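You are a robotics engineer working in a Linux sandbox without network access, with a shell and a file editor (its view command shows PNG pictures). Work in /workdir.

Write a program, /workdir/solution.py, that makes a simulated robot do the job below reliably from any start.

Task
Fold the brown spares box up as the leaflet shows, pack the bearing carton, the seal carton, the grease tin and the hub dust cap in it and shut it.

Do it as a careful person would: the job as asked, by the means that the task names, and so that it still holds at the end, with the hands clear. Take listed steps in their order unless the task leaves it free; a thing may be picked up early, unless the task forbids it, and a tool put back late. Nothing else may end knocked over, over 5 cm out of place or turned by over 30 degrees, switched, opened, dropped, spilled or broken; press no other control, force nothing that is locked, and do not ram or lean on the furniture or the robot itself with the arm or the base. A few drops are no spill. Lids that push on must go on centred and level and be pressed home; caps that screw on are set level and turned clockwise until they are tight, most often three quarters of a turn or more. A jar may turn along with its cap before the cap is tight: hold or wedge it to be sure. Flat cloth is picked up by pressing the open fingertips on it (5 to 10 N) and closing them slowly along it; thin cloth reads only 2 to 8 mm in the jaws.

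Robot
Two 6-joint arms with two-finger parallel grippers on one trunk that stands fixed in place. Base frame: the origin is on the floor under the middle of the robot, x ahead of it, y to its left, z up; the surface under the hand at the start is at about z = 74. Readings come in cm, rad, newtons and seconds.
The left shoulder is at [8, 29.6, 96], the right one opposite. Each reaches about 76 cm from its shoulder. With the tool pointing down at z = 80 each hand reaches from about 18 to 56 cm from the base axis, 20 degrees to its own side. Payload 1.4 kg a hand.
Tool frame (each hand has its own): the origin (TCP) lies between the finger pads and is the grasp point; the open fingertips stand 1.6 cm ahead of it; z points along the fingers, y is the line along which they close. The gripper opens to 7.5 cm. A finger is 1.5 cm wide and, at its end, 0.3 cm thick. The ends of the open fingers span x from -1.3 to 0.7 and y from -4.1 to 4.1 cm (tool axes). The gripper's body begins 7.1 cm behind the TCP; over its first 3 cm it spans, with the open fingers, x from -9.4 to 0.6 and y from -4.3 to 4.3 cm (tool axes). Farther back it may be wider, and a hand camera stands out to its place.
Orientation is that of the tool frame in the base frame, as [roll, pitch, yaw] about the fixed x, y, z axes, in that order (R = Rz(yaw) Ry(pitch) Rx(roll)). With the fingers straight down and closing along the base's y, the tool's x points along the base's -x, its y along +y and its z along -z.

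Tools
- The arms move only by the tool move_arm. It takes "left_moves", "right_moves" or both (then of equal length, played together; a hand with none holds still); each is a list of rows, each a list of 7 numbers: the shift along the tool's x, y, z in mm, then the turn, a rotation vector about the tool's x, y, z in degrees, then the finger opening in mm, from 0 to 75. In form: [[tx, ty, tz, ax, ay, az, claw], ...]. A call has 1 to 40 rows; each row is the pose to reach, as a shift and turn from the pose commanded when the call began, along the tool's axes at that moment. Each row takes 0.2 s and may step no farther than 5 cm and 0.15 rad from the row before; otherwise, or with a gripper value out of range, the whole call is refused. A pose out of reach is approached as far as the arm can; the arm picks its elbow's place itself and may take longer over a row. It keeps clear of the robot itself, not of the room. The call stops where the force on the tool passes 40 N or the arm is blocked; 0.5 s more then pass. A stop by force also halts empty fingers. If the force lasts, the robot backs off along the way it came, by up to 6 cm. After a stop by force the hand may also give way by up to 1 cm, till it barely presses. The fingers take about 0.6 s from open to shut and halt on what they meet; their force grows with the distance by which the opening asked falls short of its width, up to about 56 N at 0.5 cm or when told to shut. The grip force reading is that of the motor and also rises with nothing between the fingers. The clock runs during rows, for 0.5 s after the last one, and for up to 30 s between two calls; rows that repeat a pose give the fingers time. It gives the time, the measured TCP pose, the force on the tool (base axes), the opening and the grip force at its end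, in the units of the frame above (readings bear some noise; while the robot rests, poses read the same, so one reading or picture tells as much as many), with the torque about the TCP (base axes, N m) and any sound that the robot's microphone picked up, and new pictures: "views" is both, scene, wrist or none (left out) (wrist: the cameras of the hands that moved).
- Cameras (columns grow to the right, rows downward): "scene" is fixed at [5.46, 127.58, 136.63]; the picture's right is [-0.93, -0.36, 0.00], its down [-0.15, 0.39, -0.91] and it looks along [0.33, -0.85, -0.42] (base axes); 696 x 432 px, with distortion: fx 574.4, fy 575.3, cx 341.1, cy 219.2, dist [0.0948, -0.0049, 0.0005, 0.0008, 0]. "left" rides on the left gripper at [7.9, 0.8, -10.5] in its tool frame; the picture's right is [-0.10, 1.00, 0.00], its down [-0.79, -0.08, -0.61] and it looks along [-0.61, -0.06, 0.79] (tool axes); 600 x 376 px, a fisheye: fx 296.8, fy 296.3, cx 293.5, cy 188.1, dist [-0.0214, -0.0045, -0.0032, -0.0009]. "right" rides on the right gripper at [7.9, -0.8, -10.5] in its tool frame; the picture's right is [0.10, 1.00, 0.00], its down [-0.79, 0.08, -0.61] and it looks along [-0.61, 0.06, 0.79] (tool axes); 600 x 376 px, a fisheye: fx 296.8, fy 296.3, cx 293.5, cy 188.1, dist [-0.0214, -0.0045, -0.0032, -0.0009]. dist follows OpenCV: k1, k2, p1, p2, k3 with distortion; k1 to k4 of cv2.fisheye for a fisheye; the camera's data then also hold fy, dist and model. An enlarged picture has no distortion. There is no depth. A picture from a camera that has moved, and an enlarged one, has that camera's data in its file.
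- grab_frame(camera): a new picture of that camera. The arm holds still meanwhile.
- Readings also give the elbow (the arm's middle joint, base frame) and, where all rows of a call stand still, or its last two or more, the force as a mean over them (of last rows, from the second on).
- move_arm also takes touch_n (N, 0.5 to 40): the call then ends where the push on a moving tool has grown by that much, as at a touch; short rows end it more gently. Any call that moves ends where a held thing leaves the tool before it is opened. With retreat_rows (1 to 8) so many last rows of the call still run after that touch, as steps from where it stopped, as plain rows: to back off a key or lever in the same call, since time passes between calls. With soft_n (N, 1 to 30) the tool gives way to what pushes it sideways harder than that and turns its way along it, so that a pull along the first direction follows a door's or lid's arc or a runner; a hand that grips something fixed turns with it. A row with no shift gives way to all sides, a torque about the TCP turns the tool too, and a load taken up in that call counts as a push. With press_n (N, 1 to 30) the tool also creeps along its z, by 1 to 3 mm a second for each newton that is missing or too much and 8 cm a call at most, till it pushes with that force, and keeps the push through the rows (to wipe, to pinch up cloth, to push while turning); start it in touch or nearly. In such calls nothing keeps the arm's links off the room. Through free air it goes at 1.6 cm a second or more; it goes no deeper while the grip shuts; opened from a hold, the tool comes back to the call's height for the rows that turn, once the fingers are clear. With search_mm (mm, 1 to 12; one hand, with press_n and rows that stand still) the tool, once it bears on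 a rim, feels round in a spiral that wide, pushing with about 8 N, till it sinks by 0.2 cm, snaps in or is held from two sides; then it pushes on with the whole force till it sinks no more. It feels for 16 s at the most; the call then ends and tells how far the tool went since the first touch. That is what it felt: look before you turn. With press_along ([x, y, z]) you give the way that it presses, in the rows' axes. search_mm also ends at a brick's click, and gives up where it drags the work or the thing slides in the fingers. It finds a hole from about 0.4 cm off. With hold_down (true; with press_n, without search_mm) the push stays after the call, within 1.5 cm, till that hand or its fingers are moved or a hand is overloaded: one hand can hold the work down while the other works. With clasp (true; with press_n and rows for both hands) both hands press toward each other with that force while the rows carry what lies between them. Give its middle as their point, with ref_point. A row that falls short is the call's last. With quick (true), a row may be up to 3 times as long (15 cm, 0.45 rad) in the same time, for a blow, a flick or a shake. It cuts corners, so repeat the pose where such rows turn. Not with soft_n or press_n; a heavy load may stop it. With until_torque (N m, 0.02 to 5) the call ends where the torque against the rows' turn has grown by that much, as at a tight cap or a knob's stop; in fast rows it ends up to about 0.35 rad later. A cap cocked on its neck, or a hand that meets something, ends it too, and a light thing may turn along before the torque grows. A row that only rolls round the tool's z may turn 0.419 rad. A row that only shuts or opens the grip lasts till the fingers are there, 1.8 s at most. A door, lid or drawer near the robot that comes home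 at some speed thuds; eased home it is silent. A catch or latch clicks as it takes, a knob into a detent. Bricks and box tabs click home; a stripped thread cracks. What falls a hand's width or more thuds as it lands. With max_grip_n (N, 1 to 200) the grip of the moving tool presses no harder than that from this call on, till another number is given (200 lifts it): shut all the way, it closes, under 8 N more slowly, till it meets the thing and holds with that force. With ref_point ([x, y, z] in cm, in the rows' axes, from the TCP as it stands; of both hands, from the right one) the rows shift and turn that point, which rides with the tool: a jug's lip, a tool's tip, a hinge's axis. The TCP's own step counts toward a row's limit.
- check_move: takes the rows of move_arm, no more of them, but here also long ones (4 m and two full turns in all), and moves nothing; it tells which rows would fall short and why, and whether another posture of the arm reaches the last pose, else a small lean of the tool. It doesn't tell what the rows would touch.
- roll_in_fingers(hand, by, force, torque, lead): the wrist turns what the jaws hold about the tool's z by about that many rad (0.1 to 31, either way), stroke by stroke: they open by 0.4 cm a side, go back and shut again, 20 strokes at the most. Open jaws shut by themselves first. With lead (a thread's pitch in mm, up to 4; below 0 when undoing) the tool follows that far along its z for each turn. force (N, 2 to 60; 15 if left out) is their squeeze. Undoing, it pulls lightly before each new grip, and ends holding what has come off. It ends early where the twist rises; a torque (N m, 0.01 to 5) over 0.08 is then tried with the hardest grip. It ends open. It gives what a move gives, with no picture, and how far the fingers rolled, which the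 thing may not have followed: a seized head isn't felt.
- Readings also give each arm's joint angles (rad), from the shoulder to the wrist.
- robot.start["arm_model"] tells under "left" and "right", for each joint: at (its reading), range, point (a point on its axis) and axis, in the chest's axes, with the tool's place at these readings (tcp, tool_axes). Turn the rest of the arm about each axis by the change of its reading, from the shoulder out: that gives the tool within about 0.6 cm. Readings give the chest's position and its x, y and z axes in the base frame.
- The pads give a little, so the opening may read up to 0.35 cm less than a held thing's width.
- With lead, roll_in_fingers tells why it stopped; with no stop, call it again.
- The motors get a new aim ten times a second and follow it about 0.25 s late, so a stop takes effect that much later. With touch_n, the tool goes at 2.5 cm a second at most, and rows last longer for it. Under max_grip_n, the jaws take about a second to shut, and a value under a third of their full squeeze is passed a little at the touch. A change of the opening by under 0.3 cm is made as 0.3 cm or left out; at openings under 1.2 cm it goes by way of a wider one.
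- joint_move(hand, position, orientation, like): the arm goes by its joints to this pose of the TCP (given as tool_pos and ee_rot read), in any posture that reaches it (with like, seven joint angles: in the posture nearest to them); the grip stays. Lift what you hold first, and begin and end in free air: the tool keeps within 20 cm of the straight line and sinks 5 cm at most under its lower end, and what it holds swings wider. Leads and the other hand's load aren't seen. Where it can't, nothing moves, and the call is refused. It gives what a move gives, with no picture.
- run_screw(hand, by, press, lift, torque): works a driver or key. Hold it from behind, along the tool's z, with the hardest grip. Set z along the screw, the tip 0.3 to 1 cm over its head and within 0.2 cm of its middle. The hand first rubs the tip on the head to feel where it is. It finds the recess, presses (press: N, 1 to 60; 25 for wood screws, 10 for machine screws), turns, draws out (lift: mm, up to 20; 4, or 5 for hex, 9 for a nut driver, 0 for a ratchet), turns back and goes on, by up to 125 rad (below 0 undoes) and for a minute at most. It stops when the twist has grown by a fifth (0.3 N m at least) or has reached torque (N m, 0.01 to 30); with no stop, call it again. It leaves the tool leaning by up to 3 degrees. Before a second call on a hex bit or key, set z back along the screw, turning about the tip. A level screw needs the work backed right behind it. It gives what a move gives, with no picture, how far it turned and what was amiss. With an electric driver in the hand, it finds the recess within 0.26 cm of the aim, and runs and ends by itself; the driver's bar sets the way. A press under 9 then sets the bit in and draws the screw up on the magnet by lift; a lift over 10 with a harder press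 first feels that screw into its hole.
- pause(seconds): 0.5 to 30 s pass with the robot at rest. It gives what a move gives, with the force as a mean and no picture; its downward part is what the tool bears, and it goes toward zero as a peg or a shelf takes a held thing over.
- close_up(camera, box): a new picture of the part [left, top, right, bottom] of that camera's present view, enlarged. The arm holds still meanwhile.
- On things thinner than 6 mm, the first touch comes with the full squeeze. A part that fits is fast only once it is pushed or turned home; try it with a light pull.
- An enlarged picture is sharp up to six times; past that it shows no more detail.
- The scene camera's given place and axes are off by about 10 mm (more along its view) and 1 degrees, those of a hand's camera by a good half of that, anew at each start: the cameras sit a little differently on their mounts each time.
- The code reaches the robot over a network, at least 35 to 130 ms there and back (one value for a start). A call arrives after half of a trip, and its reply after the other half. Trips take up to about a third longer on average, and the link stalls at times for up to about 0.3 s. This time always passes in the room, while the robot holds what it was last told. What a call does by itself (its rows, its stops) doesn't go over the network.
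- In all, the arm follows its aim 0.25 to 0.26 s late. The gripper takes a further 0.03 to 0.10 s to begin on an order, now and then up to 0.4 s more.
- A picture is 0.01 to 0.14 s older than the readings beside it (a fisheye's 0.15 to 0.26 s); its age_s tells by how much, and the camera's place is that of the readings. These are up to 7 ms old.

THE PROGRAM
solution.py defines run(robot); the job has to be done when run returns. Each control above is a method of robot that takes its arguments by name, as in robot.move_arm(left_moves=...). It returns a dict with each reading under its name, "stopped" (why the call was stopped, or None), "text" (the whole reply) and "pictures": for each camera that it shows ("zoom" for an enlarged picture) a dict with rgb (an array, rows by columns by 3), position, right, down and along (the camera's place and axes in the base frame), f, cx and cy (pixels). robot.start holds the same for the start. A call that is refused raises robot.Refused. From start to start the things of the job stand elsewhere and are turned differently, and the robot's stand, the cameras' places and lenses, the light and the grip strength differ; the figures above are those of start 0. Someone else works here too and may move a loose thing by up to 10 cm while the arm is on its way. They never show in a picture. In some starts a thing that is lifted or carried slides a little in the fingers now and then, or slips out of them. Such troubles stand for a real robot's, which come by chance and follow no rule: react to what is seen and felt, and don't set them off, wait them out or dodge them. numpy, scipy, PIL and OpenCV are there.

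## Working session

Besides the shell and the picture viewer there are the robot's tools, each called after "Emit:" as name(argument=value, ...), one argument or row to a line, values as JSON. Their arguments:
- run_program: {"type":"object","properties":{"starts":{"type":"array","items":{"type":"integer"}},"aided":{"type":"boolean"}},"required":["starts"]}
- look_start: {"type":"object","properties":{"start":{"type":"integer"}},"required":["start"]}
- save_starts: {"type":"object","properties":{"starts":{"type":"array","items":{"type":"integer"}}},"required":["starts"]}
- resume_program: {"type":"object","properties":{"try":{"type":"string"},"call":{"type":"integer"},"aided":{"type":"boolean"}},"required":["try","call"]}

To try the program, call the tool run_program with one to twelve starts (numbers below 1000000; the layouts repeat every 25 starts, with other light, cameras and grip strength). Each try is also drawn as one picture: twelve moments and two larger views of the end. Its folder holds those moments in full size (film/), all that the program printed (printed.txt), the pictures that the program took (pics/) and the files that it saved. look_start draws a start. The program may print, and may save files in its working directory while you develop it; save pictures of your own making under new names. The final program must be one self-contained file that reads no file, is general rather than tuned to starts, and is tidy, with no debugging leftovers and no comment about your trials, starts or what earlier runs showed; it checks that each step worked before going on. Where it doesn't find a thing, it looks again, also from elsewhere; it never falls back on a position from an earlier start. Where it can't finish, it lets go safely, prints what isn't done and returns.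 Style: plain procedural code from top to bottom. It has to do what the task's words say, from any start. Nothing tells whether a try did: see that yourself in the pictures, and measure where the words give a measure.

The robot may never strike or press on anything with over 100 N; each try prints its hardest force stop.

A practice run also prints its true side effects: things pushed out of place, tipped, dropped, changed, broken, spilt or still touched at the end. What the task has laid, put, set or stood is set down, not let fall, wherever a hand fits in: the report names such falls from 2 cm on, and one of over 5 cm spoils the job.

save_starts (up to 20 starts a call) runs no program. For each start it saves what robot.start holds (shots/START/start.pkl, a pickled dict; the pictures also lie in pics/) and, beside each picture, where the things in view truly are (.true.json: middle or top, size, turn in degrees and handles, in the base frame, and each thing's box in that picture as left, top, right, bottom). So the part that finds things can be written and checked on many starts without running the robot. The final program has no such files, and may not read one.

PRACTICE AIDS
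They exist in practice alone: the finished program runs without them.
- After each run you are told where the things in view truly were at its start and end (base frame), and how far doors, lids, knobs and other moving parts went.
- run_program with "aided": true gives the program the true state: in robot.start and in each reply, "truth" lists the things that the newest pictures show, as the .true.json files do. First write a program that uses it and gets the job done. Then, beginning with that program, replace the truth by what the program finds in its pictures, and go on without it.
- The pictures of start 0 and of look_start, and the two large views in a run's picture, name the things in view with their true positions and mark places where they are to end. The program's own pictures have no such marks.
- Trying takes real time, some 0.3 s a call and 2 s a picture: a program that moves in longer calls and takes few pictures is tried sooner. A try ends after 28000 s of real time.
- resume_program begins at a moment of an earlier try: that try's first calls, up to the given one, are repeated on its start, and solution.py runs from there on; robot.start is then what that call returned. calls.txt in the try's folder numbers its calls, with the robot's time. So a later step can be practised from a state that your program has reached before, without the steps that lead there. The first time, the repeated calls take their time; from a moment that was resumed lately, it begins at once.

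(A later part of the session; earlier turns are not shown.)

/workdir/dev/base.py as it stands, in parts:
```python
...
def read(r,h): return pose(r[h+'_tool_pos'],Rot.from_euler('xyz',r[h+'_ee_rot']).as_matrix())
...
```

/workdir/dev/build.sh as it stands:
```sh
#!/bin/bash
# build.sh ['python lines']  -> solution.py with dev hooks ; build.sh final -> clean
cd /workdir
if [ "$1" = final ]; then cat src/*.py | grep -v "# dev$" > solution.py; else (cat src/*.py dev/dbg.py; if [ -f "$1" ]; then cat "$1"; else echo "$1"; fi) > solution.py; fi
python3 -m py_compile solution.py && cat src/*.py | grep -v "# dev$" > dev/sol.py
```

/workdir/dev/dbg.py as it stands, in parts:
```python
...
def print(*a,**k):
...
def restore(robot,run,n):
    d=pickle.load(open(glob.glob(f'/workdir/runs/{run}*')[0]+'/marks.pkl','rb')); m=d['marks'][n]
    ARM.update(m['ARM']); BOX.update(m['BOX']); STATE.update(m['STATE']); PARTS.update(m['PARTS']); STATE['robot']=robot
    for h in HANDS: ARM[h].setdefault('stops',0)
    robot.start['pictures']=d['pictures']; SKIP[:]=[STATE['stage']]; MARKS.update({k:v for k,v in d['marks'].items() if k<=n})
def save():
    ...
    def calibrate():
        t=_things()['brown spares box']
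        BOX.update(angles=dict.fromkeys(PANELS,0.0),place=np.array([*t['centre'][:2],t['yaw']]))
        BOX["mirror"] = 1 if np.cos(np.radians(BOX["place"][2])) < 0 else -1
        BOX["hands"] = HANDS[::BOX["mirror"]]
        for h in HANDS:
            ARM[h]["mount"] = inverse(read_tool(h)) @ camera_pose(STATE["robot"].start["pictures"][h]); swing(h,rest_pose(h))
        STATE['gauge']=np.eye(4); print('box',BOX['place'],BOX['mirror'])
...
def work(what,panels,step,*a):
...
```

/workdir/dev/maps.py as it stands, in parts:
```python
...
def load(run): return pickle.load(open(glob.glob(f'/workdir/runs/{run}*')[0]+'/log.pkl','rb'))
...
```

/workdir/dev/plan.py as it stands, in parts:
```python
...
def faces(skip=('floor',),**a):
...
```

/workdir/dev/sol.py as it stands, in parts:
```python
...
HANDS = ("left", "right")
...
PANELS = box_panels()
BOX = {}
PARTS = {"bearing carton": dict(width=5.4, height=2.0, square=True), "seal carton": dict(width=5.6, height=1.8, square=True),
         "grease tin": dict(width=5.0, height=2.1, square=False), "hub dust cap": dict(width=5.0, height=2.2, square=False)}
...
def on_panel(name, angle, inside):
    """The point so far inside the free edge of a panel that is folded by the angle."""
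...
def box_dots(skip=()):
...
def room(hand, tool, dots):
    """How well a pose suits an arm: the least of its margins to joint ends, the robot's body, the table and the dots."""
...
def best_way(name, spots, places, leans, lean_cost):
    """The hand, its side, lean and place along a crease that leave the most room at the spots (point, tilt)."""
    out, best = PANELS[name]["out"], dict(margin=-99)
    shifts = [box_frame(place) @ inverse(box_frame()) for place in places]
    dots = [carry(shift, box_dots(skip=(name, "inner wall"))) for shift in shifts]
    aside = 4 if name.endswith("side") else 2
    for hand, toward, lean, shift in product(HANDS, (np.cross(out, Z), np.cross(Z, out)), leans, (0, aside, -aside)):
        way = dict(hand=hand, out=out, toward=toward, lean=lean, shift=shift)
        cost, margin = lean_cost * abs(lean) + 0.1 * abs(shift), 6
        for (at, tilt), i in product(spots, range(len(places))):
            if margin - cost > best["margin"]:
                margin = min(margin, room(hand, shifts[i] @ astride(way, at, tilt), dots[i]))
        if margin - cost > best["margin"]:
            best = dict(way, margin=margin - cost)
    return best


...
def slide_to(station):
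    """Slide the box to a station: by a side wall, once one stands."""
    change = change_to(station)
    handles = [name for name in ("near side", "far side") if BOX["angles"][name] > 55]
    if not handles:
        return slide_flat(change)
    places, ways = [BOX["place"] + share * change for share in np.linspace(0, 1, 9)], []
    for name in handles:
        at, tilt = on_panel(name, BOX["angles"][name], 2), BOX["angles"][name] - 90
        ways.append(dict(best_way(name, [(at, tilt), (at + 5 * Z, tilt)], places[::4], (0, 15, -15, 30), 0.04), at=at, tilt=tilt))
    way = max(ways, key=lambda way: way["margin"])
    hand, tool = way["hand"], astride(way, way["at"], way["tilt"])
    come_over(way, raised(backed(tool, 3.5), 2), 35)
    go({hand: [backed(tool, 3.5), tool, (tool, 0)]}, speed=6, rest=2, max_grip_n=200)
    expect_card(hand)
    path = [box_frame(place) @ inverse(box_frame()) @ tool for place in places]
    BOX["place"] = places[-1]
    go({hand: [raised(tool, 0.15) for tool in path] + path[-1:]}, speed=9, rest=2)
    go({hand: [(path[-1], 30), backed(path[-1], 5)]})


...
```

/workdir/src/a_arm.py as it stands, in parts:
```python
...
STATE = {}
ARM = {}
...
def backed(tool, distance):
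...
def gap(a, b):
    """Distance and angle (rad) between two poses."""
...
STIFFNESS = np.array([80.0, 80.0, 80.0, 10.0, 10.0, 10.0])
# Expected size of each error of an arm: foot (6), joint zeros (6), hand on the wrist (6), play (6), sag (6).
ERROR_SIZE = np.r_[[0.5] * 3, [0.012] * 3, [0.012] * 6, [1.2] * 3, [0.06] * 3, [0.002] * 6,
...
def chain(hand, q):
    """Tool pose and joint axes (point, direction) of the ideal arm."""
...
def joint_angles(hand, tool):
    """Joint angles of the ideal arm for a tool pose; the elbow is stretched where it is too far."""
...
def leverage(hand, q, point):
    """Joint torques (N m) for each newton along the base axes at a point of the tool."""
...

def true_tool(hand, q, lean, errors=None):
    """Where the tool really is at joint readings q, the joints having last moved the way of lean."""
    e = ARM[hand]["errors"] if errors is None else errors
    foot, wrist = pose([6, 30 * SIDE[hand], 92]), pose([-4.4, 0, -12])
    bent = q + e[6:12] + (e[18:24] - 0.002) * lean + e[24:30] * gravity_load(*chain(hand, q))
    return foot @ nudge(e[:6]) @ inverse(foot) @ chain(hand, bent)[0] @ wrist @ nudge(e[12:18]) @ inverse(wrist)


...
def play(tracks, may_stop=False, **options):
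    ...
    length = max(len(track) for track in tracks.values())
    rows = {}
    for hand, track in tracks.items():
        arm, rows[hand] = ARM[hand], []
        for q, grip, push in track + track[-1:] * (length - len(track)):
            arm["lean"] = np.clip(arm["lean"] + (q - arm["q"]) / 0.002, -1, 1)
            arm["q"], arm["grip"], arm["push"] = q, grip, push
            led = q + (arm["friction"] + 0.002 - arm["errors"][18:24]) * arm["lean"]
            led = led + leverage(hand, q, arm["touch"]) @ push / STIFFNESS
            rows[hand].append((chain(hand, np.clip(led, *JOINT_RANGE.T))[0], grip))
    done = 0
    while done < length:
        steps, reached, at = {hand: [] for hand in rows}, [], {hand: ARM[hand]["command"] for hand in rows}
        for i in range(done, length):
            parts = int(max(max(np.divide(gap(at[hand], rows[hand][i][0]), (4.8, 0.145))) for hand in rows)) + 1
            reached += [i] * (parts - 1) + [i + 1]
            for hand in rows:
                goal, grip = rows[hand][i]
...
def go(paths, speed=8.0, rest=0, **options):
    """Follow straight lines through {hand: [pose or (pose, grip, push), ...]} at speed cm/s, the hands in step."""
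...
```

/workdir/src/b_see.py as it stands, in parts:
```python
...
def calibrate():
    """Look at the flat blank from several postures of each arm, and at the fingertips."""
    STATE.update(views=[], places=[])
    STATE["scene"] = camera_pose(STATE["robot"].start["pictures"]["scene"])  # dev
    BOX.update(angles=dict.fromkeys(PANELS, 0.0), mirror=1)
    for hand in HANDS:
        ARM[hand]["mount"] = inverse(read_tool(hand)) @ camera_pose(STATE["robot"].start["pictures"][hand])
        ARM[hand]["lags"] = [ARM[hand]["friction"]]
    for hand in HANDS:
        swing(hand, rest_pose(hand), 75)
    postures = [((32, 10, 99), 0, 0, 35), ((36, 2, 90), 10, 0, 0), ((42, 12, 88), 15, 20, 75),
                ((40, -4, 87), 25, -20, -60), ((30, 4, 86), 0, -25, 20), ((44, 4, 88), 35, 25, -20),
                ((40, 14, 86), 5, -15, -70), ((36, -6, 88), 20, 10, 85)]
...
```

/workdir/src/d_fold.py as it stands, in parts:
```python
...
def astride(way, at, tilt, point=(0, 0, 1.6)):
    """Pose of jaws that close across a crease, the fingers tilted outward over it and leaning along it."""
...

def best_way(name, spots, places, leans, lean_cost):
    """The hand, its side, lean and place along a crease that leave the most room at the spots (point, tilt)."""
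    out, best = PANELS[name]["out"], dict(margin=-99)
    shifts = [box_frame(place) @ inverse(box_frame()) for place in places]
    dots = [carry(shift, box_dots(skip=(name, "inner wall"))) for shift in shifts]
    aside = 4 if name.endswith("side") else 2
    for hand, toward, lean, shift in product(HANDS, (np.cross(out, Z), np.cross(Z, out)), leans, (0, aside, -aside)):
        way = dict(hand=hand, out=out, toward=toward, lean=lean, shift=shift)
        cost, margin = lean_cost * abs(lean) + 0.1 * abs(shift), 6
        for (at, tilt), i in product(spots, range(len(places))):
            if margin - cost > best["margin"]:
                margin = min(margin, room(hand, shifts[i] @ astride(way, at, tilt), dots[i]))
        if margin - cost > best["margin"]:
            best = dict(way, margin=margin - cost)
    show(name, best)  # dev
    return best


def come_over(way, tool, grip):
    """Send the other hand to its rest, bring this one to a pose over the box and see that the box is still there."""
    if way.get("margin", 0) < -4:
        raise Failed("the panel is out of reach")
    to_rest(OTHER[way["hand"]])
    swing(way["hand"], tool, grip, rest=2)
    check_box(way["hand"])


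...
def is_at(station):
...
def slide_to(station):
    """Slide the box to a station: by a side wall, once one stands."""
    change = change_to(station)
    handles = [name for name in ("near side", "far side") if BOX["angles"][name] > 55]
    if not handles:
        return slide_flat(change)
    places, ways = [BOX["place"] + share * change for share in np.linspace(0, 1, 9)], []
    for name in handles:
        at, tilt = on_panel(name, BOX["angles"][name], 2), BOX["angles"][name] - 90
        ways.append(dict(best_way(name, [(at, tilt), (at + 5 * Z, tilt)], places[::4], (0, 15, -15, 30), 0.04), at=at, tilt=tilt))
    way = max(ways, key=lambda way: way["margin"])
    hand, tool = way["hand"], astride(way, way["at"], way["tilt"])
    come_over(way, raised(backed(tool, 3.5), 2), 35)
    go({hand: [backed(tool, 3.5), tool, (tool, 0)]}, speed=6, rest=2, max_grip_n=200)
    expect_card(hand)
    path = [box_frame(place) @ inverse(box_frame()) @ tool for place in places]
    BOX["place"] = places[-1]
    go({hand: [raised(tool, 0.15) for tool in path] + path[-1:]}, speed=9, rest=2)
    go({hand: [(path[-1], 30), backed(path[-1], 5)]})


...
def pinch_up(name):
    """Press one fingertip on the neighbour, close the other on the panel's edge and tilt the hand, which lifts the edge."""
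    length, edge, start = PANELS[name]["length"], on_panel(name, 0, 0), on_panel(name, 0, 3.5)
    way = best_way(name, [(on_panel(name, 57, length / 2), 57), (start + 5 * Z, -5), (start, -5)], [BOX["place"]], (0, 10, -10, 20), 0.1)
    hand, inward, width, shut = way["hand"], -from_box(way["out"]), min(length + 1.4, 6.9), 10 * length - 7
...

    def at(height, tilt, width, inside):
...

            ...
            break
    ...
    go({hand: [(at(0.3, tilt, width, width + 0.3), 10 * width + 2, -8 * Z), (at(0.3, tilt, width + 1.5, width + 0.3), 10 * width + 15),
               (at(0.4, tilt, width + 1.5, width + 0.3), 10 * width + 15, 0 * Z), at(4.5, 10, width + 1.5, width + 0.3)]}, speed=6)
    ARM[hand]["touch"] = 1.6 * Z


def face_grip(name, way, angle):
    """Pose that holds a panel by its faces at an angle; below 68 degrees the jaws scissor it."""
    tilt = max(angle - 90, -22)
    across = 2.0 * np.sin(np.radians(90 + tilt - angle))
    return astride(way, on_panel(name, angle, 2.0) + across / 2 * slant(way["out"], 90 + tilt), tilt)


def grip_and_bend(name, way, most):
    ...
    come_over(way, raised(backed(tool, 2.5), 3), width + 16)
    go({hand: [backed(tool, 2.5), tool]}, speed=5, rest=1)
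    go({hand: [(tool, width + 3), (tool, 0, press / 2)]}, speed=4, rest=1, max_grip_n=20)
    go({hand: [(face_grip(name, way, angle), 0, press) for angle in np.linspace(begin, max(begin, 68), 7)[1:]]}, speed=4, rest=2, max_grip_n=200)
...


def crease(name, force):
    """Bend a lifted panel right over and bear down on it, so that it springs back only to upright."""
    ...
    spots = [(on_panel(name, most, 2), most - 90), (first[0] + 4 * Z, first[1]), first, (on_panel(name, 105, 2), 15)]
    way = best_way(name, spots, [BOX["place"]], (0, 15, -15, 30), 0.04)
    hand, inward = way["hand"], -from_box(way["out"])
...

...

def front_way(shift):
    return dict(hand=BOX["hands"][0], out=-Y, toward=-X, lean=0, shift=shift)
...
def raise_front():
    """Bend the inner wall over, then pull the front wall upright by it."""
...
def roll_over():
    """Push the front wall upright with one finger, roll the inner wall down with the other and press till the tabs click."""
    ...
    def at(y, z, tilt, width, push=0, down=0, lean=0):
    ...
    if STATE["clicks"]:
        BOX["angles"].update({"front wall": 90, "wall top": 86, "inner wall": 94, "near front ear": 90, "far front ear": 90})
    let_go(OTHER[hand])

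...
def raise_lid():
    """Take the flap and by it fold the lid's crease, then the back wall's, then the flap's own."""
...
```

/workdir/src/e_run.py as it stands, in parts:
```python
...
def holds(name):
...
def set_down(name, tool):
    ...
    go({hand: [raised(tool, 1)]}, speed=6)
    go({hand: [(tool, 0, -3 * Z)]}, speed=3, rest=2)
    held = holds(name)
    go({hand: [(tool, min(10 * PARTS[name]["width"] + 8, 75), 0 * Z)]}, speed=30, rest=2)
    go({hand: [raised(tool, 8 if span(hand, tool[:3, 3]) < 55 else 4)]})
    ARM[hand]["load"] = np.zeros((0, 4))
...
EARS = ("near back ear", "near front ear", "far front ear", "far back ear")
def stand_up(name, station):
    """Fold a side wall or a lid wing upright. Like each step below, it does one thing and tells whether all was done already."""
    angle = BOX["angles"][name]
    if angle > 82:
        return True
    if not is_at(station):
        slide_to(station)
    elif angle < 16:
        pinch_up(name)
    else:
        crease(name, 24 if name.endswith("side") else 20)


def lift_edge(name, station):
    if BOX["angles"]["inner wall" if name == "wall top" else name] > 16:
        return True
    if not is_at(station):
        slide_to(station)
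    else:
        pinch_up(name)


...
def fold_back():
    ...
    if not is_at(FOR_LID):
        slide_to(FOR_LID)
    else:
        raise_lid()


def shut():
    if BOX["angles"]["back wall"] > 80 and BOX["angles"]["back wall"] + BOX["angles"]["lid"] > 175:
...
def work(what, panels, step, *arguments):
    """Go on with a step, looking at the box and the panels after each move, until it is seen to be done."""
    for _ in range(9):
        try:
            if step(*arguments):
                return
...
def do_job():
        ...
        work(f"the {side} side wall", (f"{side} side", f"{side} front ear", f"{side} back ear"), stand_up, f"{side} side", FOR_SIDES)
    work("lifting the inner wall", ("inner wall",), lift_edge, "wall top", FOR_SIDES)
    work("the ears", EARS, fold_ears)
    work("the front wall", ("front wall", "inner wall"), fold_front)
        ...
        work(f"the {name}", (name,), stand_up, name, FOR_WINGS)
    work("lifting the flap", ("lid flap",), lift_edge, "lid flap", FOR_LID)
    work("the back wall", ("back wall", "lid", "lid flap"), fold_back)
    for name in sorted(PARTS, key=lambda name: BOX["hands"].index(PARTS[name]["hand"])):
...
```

```bash
cd /workdir && python3 - <<'E'
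import re
def sub(f,a,b,n=1):
    s=open(f).read(); assert s.count(a)==n,(f,a,s.count(a)); open(f,'w').write(s.replace(a,b))
A,D,R='src/a_arm.py','src/d_fold.py','src/e_run.py'
sub(A,'''def true_tool(hand, q, lean, errors=None):''','''def give(hand, q, point, push):
    """How far the joints (rad) and the tool (cm) give way when a point of the tool pushes with a force."""
    bend = leverage(hand, q, point) @ push / STIFFNESS
    return bend, gap(chain(hand, q)[0], chain(hand, q + bend)[0])[0]


def true_tool(hand, q, lean, errors=None):''')
sub(A,'''            led = led + leverage(hand, q, arm["touch"]) @ push / STIFFNESS
''','''            if push.any():
                bend, trail = give(hand, q, arm["touch"], push)
                led = led + bend * min(1, MOST_TRAIL / trail)
''')
sub(A,'''# Expected size of each error''','''MOST_TRAIL = 13.8  # the arm counts as blocked when the tool trails its command by 15 cm
# Expected size of each error''')
sub(D,'''def best_way(name, spots, places, leans, lean_cost):
    """The hand, its side, lean and place along a crease that leave the most room at the spots (point, tilt)."""''',
'''def best_way(name, spots, places, leans, press=0):
    """The hand, its side, lean and place along a crease that leave the most room at the spots (point, tilt) and can press."""''')
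sub(D,'''    aside = 4 if name.endswith("side") else 2
''','''    aside = 4 if name.endswith("side") else 2 if name == "wall top" else 3.5
''')
sub(D,'''        cost, margin = lean_cost * abs(lean) + 0.1 * abs(shift), 6
''','''        q = joint_angles(hand, astride(way, *spots[-1]))
        cost, margin = 0.04 * abs(lean) + 0.1 * abs(shift) + max(give(hand, q, 1.6 * Z, -press * Z)[1] - 10, 0), 6
''')
sub(D,'''places[::4], (0, 15, -15, 30), 0.04), at''','''places[::4], (0, 15, -15, 30)), at''')
sub(D,'''[BOX["place"]], (0, 10, -10, 20), 0.1)''','''[BOX["place"]], (0, 8, -8, 14, 20), 26)''')
sub(D,'''[BOX["place"]], (0, 15, -15, 30), 0.04)''','''[BOX["place"]], (0, 15, -15, 30))''')
sub(D,'''    if way.get("margin", 0) < -4:''','''    if way.get("margin", 0) < -8:''')
sub(D,'''at(4.5, 10, width + 1.5, width + 0.3)]}, speed=6)
    ARM[hand]["touch"] = 1.6 * Z
''','''at(4.5, 10, width + 1.5, width + 0.3)]}, speed=6)
    ARM[hand]["touch"], STATE["pinched"] = 1.6 * Z, True


def is_lifted(name):
    """Whether a panel stands high enough to be taken by its faces. A small angle is hard to see, so the last try counts too."""
    if BOX["angles"][name] < (7 if STATE.pop("pinched", False) else 30):
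        return False
    BOX["angles"][name] = max(BOX["angles"][name], 24)
    return True
''')
sub(R,'''    go({hand: [(tool, 0, -3 * Z)]}, speed=3, rest=2)
    held = holds(name)
    go({hand: [(tool, min(10 * PARTS[name]["width"] + 8, 75), 0 * Z)]}, speed=30, rest=2)
''','''    go({hand: [(tool, 0, -3 * Z), tool, tool, (tool, 0, 0 * Z)]}, speed=3, rest=1)
    held = holds(name)
    go({hand: [(tool, min(10 * PARTS[name]["width"] + 8, 75))]}, speed=30, rest=2, may_stop=True)
''')
sub(R,'''    angle = BOX["angles"][name]
    if angle > 82:
        return True
    if not is_at(station):
        slide_to(station)
    elif angle < 16:
        pinch_up(name)
    else:
        crease(name, 24 if name.endswith("side") else 20)


def lift_edge(name, station):
    if BOX["angles"]["inner wall" if name == "wall top" else name] > 16:
        return True
    if not is_at(station):
        slide_to(station)
    else:
        pinch_up(name)
''','''    if BOX["angles"][name] > 82:
        return True
    if not is_at(station):
        slide_to(station)
    elif is_lifted(name):
        crease(name, 24 if name.endswith("side") else 20)
    else:
        pinch_up(name)
''')
sub(R,'''> 70:
        return True
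    if not is_at(FOR_FRONT):
        slide_to(FOR_FRONT)
    elif BOX["angles"]["front wall"] < 25:
        raise_front()
    else:
        roll_over()
''','''> 70:
        BOX["angles"].update(LATCHED)
        return True
    if not is_at(FOR_FRONT):
        slide_to(FOR_FRONT)
    elif BOX["angles"]["front wall"] > 25:
        roll_over()
    elif is_lifted("inner wall"):
        raise_front()
    else:
        pinch_up("wall top")
''')
sub(R,'''        slide_to(FOR_LID)
    else:
        raise_lid()
''','''        slide_to(FOR_LID)
    elif is_lifted("lid flap"):
        raise_lid()
    else:
        pinch_up("lid flap")
''')
sub(R,'''    for _ in range(9):
        try:
            if step''','''    for _ in range(12):
        try:
            if step''')
sub(R,'''    work("lifting the inner wall", ("inner wall",), lift_edge, "wall top", FOR_SIDES)
''','')
sub(R,'''    work("lifting the flap", ("lid flap",), lift_edge, "lid flap", FOR_LID)
''','')
sub(D,'''        BOX["angles"].update({"front wall": 90, "wall top": 86, "inner wall": 94, "near front ear": 90, "far front ear": 90})
''','''        BOX["angles"].update(LATCHED)
''')
sub(D,'''def front_way(shift):''','''LATCHED = {"front wall": 90, "wall top": 84, "inner wall": 96, "near front ear": 90, "far front ear": 90}


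def front_way(shift):''')
E
grep -n "BOX\[.angles.\]\[.*=26" dev/dbg.py; dev/build.sh '' ; (dev/dry 7 | grep -E '!|Try|Not|Err|way|calls') 2>&1 | cut -c1-200
```

```text
144:        _pinch_up(name); BOX['angles']['inner wall' if name=='wall top' else name]=26
  way near side right [0, -1] 8 0 5.7
  way near side right [0, -1] 15 4 3.7
  way far side right [0, -1] 8 0 5.7
  way far side right [0, -1] 15 0 3.0
  way near side left [0, 1] 0 0 6.0
  way far side right [0, -1] 15 -4 5.0
  way wall top left [-1, 0] 20 0 1.4
  way near side left [0, 1] -15 4 3.6
  way far side left [0, 1] 15 -4 5.0
  way far lid wing left [0, 1] 14 -3.5 3.8
  way far lid wing left [0, 1] 30 0 0.5
  way near lid wing left [0, 1] 14 -3.5 4.4
  way near lid wing left [0, 1] 30 3.5 -0.6
  way near side right [0, 1] -15 4 3.6
  way far side left [0, 1] 0 -4 5.6
  way lid flap right [-1, 0] 0 -3.5 5.7
calls 321 t 981 cpu 30
```

```bash
cd /workdir && cat > /tmp/cand.py <<'E'
import sys,glob,pickle,numpy as np
sys.path.insert(0,'/workdir/dev')
from sol import *
d=pickle.load(open(f'/workdir/runs/059_start7/marks.pkl','rb'))
for n,name,place,warp in ((299,'wall top',(40,4.5,167),1),(299,'wall top',(40,4.5,167),0),(299,'wall top',(42,3,167),0)):
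    m=d['marks'][n]; ARM.update(m['ARM']); BOX.update(m['BOX']); PARTS.update(m['PARTS'])
    BOX['angles'].update({'inner wall':0})
    if not warp:
        for h in HANDS: ARM[h]['warp']=np.eye(4)
    if place: BOX['place']=np.array(place,float)
    print(name,BOX['place'].round(1))
    length, edge, start = PANELS[name]["length"], on_panel(name, 0, 0), on_panel(name, 0, 3.5)
    spots=[(on_panel(name, 57, length / 2), 57), (start + 5 * Z, -5), (start, -5)]
    out=PANELS[name]['out']; dots=box_dots(skip=(name,'inner wall')); res=[]
    for hand, toward, lean, shift in product(HANDS, (np.cross(out, Z), np.cross(Z, out)), (0,8,-8,14,20), (0,2,-2)):
        way = dict(hand=hand, out=out, toward=toward, lean=lean, shift=shift)
        ms=[room(hand,astride(way,at,tilt),dots) for at,tilt in spots]
        if min(ms)>-3:
            q=joint_angles(hand,astride(way,*spots[0]))
            res.append((round(give(hand,joint_angles(hand,astride(way,start,-5)),1.6*Z,-26*Z)[1],1),hand,toward[:2].tolist(),lean,shift,np.round(ms,1),q.round(2)))
    res.sort(key=lambda r:r[0])
    for r in res[:9]: print('   ',*r)
E
python3 /tmp/cand.py
```

```text
wall top [ 40.    4.5 167. ]
    5.6 left [-1.0, 0.0] 0 -2 [-1.6 14.9 14.7] [0.61 1.19 1.17 1.31 2.46 0.63]
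    6.5 left [-1.0, 0.0] 8 -2 [-1.3 13.  13. ] [0.64 1.05 1.42 1.03 2.53 0.52]
    6.8 left [-1.0, 0.0] 0 2 [-1.2 13.1 16.6] [0.58 1.36 0.79 1.47 2.48 0.59]
    7.1 left [-1.0, 0.0] 8 0 [-1.  15.  14.9] [0.62 1.1  1.3  1.07 2.53 0.49]
    8.0 left [-1.0, 0.0] 14 -2 [ 0.7 11.8 11.8] [0.66 0.96 1.6  0.8  2.57 0.42]
    8.5 left [-1.0, 0.0] 14 0 [ 0.5 13.7 13.7] [0.64 1.   1.5  0.83 2.57 0.38]
    9.0 left [-1.0, 0.0] 14 2 [-1.7 15.7 15.7] [0.62 1.06 1.39 0.86 2.58 0.35]
    9.7 left [-1.0, 0.0] 20 -2 [ 1.7 10.7 10.7] [0.68 0.88 1.78 0.56 2.6  0.3 ]
    10.2 left [-1.0, 0.0] 20 0 [ 2.6 12.7 12.7] [0.66 0.92 1.69 0.57 2.6  0.26]
wall top [ 40.    4.5 167. ]
    5.6 left [-1.0, 0.0] 0 -2 [-1.6 14.9 14.7] [0.61 1.19 1.17 1.31 2.46 0.63]
    6.5 left [-1.0, 0.0] 8 -2 [-1.3 13.  13. ] [0.64 1.05 1.42 1.03 2.53 0.52]
    6.8 left [-1.0, 0.0] 0 2 [-1.2 12.8 16.3] [0.58 1.36 0.79 1.47 2.48 0.59]
    7.1 left [-1.0, 0.0] 8 0 [-1.  15.  14.9] [0.62 1.1  1.3  1.07 2.53 0.49]
    8.0 left [-1.0, 0.0] 14 -2 [ 0.7 11.8 11.8] [0.66 0.96 1.6  0.8  2.57 0.42]
    8.5 left [-1.0, 0.0] 14 0 [ 0.5 13.7 13.7] [0.64 1.   1.5  0.83 2.57 0.38]
    9.0 left [-1.0, 0.0] 14 2 [-1.7 15.7 15.7] [0.62 1.06 1.39 0.86 2.58 0.35]
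    9.7 left [-1.0, 0.0] 20 -2 [ 1.7 10.7 10.7] [0.68 0.88 1.78 0.56 2.6  0.3 ]
    10.2 left [-1.0, 0.0] 20 0 [ 2.6 12.7 12.7] [0.66 0.92 1.69 0.57 2.6  0.26]
wall top [ 42.   3. 167.]
    6.3 left [-1.0, 0.0] 0 -2 [-1.6 14.2 16.7] [0.61 1.3  0.92 1.44 2.46 0.63]
    7.2 left [-1.0, 0.0] 8 -2 [-1.3 15.  15. ] [0.64 1.14 1.24 1.13 2.53 0.52]
    7.8 left [-1.0, 0.0] 8 0 [-1.  17.  16.9] [0.62 1.2  1.09 1.18 2.53 0.49]
    8.6 left [-1.0, 0.0] 14 -2 [ 0.7 13.8 13.8] [0.66 1.03 1.44 0.89 2.57 0.42]
    9.1 left [-1.0, 0.0] 14 0 [ 0.5 15.7 15.7] [0.64 1.09 1.33 0.92 2.57 0.38]
    9.6 left [-1.0, 0.0] 14 2 [-1.7 17.7 17.7] [0.62 1.15 1.19 0.97 2.58 0.35]
    10.3 left [-1.0, 0.0] 20 -2 [ 1.7 12.7 12.7] [0.67 0.94 1.63 0.63 2.6  0.29]
    10.8 left [-1.0, 0.0] 20 0 [ 2.6 14.7 14.7] [0.65 0.99 1.53 0.65 2.6  0.25]
    11.3 left [-1.0, 0.0] 20 2 [ 1.9 16.6 16.6] [0.64 1.04 1.43 0.68 2.6  0.22]
```

```bash
cd /workdir && cat > dev/ed.py <<'E'
def sub(f,a,b,n=1):
    s=open(f).read(); assert s.count(a)==n,(f,a,s.count(a)); open(f,'w').write(s.replace(a,b))
A,B,C,D,R=('/workdir/src/'+x for x in ('a_arm.py','b_see.py','c_find.py','d_fold.py','e_run.py'))
E
python3 - <<'E'
import sys; sys.path.insert(0,'/workdir/dev')
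from ed import *
sub(D,'''    ARM[hand]["touch"], STATE["pinched"] = 1.6 * Z, True


def is_lifted(name):
    """Whether a panel stands high enough to be taken by its faces. A small angle is hard to see, so the last try counts too."""
    if BOX["angles"][name] < (7 if STATE.pop("pinched", False) else 30):
        return False
    BOX["angles"][name] = max(BOX["angles"][name], 24)
    return True
''','''    ARM[hand]["touch"] = 1.6 * Z


def lift(name):
    """Tell whether a panel stands high enough to be taken by its faces, and pinch it up if not.

    A small angle is hard to see, so a panel that was just pinched gets the benefit of the doubt."""
    if BOX["angles"][name] > (7 if name in BOX["pinched"] else 30):
        BOX["angles"][name] = max(BOX["angles"][name], 24)
        return True
    pinch_up("wall top" if name == "inner wall" else name)
    BOX["pinched"].add(name)
    return False
''')
sub(D,'''    go({hand: [backed(tool, 2.5), tool]}, speed=5, rest=1)
''','''    BOX["pinched"].discard(name)
    go({hand: [backed(tool, 2.5), tool]}, speed=5, rest=1)
''')
sub(B,'''dict.fromkeys(PANELS, 0.0), mirror=1)''','''dict.fromkeys(PANELS, 0.0), mirror=1, pinched=set())''')
sub(R,'''    elif is_lifted(name):
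        crease(name, 24 if name.endswith("side") else 20)
    else:
        pinch_up(name)
''','''    elif lift(name):
        crease(name, 24 if name.endswith("side") else 20)


def lift_inner_wall():
    """Lift the inner wall's edge while the ears are not yet in the hand's way."""
    if is_at(FOR_FRONT):
        return lift("inner wall")
    slide_to(FOR_FRONT)
''')
sub(R,'''    elif is_lifted("inner wall"):
        raise_front()
    else:
        pinch_up("wall top")
''','''    elif lift("inner wall"):
        raise_front()
''')
sub(R,'''    elif is_lifted("lid flap"):
        raise_lid()
    else:
        pinch_up("lid flap")
''','''    elif lift("lid flap"):
        raise_lid()
''')
sub(R,'''    work("the ears", EARS''','''    work("lifting the inner wall", ("inner wall",), lift_inner_wall)
    work("the ears", EARS''')
sub('/workdir/dev/dbg.py','''BOX.update(angles=dict.fromkeys(PANELS,0.0),place''','''BOX.update(pinched=set(),angles=dict.fromkeys(PANELS,0.0),place''')
sub('/workdir/dev/dbg.py','''    for h in HANDS: ARM[h].setdefault('stops',0)
''','''    BOX.setdefault('pinched',set())
''')
E
dev/build.sh '' ; (dev/dry 4 | grep -E '!|Try|Not|Err|way|calls') 2>&1 | cut -c1-200
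```

```text
  way near side left [0, -1] 8 0 5.7
  way near side left [0, -1] 15 4 3.7
  way far side left [0, -1] 8 0 5.7
  way far side left [0, -1] 15 0 3.0
  way near side right [0, 1] 0 0 6.0
  way far side left [0, -1] 15 -4 5.0
  way wall top right [-1, 0] 8 -2 5.5
  way near side right [0, 1] -15 4 3.6
  way far side right [0, 1] 15 -4 5.0
  way far lid wing right [0, 1] 14 -3.5 3.8
  way far lid wing right [0, 1] 30 0 0.5
  way near lid wing right [0, 1] 14 -3.5 4.4
  way near lid wing right [0, 1] 30 3.5 -0.6
  way near side left [0, 1] -15 4 3.6
  way far side right [0, 1] 0 -4 5.6
  way lid flap left [-1, 0] 0 -3.5 5.7
calls 311 t 944 cpu 28
```

```bash
cd /workdir && python3 - <<'E'
import sys; sys.path.insert(0,'/workdir/dev')
from ed import *
sub(D,'''PANELS[name]["out"], dict(margin=-99)''','''PANELS[name]["out"], dict(margin=-99, score=-99)''')
sub(D,'''        cost, margin = 0.04 * abs(lean) + 0.1 * abs(shift) + max(give(hand, q, 1.6 * Z, -press * Z)[1] - 10, 0), 6
''','''        cost, margin = 0.04 * abs(lean) + 0.1 * abs(shift) + 0.7 * give(hand, q, 1.6 * Z, -press * Z)[1], 6
''')
sub(D,'''            if margin - cost > best["margin"]:
                margin''','''            if margin - cost > best["score"]:
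                margin''')
sub(D,'''        if margin - cost > best["margin"]:
            best = dict(way, margin=margin - cost)''','''        if margin - cost > best["score"]:
            best = dict(way, margin=margin, score=margin - cost)''')
sub(D,'''key=lambda way: way["margin"])''','''key=lambda way: way["score"])''')
sub(D,'''    if way.get("margin", 0) < -8:''','''    if way.get("margin", 0) < -3:''')
E
dev/build.sh '' ; (dev/dry 7 | grep -E '!|Try|Not|Err|way|calls') 2>&1 | cut -c1-200
```

```text
  way near side right [0, -1] 0 -4 6
  way near side right [0, -1] 15 4 4.7
  way far side right [0, -1] 0 -4 6
  way far side right [0, -1] 15 0 3.6
  way near side left [0, 1] 0 0 6
  way far side right [0, -1] 15 -4 6
  way wall top left [-1, 0] 8 -2 6
  way near side left [0, 1] -15 4 4.6
  way far side left [0, 1] 15 -4 6.0
  way far lid wing left [0, 1] 14 -3.5 6
  way far lid wing left [0, 1] 30 0 1.7
  way near lid wing left [0, 1] 14 -3.5 6
  way near lid wing left [0, 1] 30 3.5 1.0
  way near side right [0, 1] -15 4 4.6
  way far side left [0, 1] 0 -4 6
  way lid flap right [-1, 0] 0 -3.5 6
calls 321 t 981 cpu 29
```

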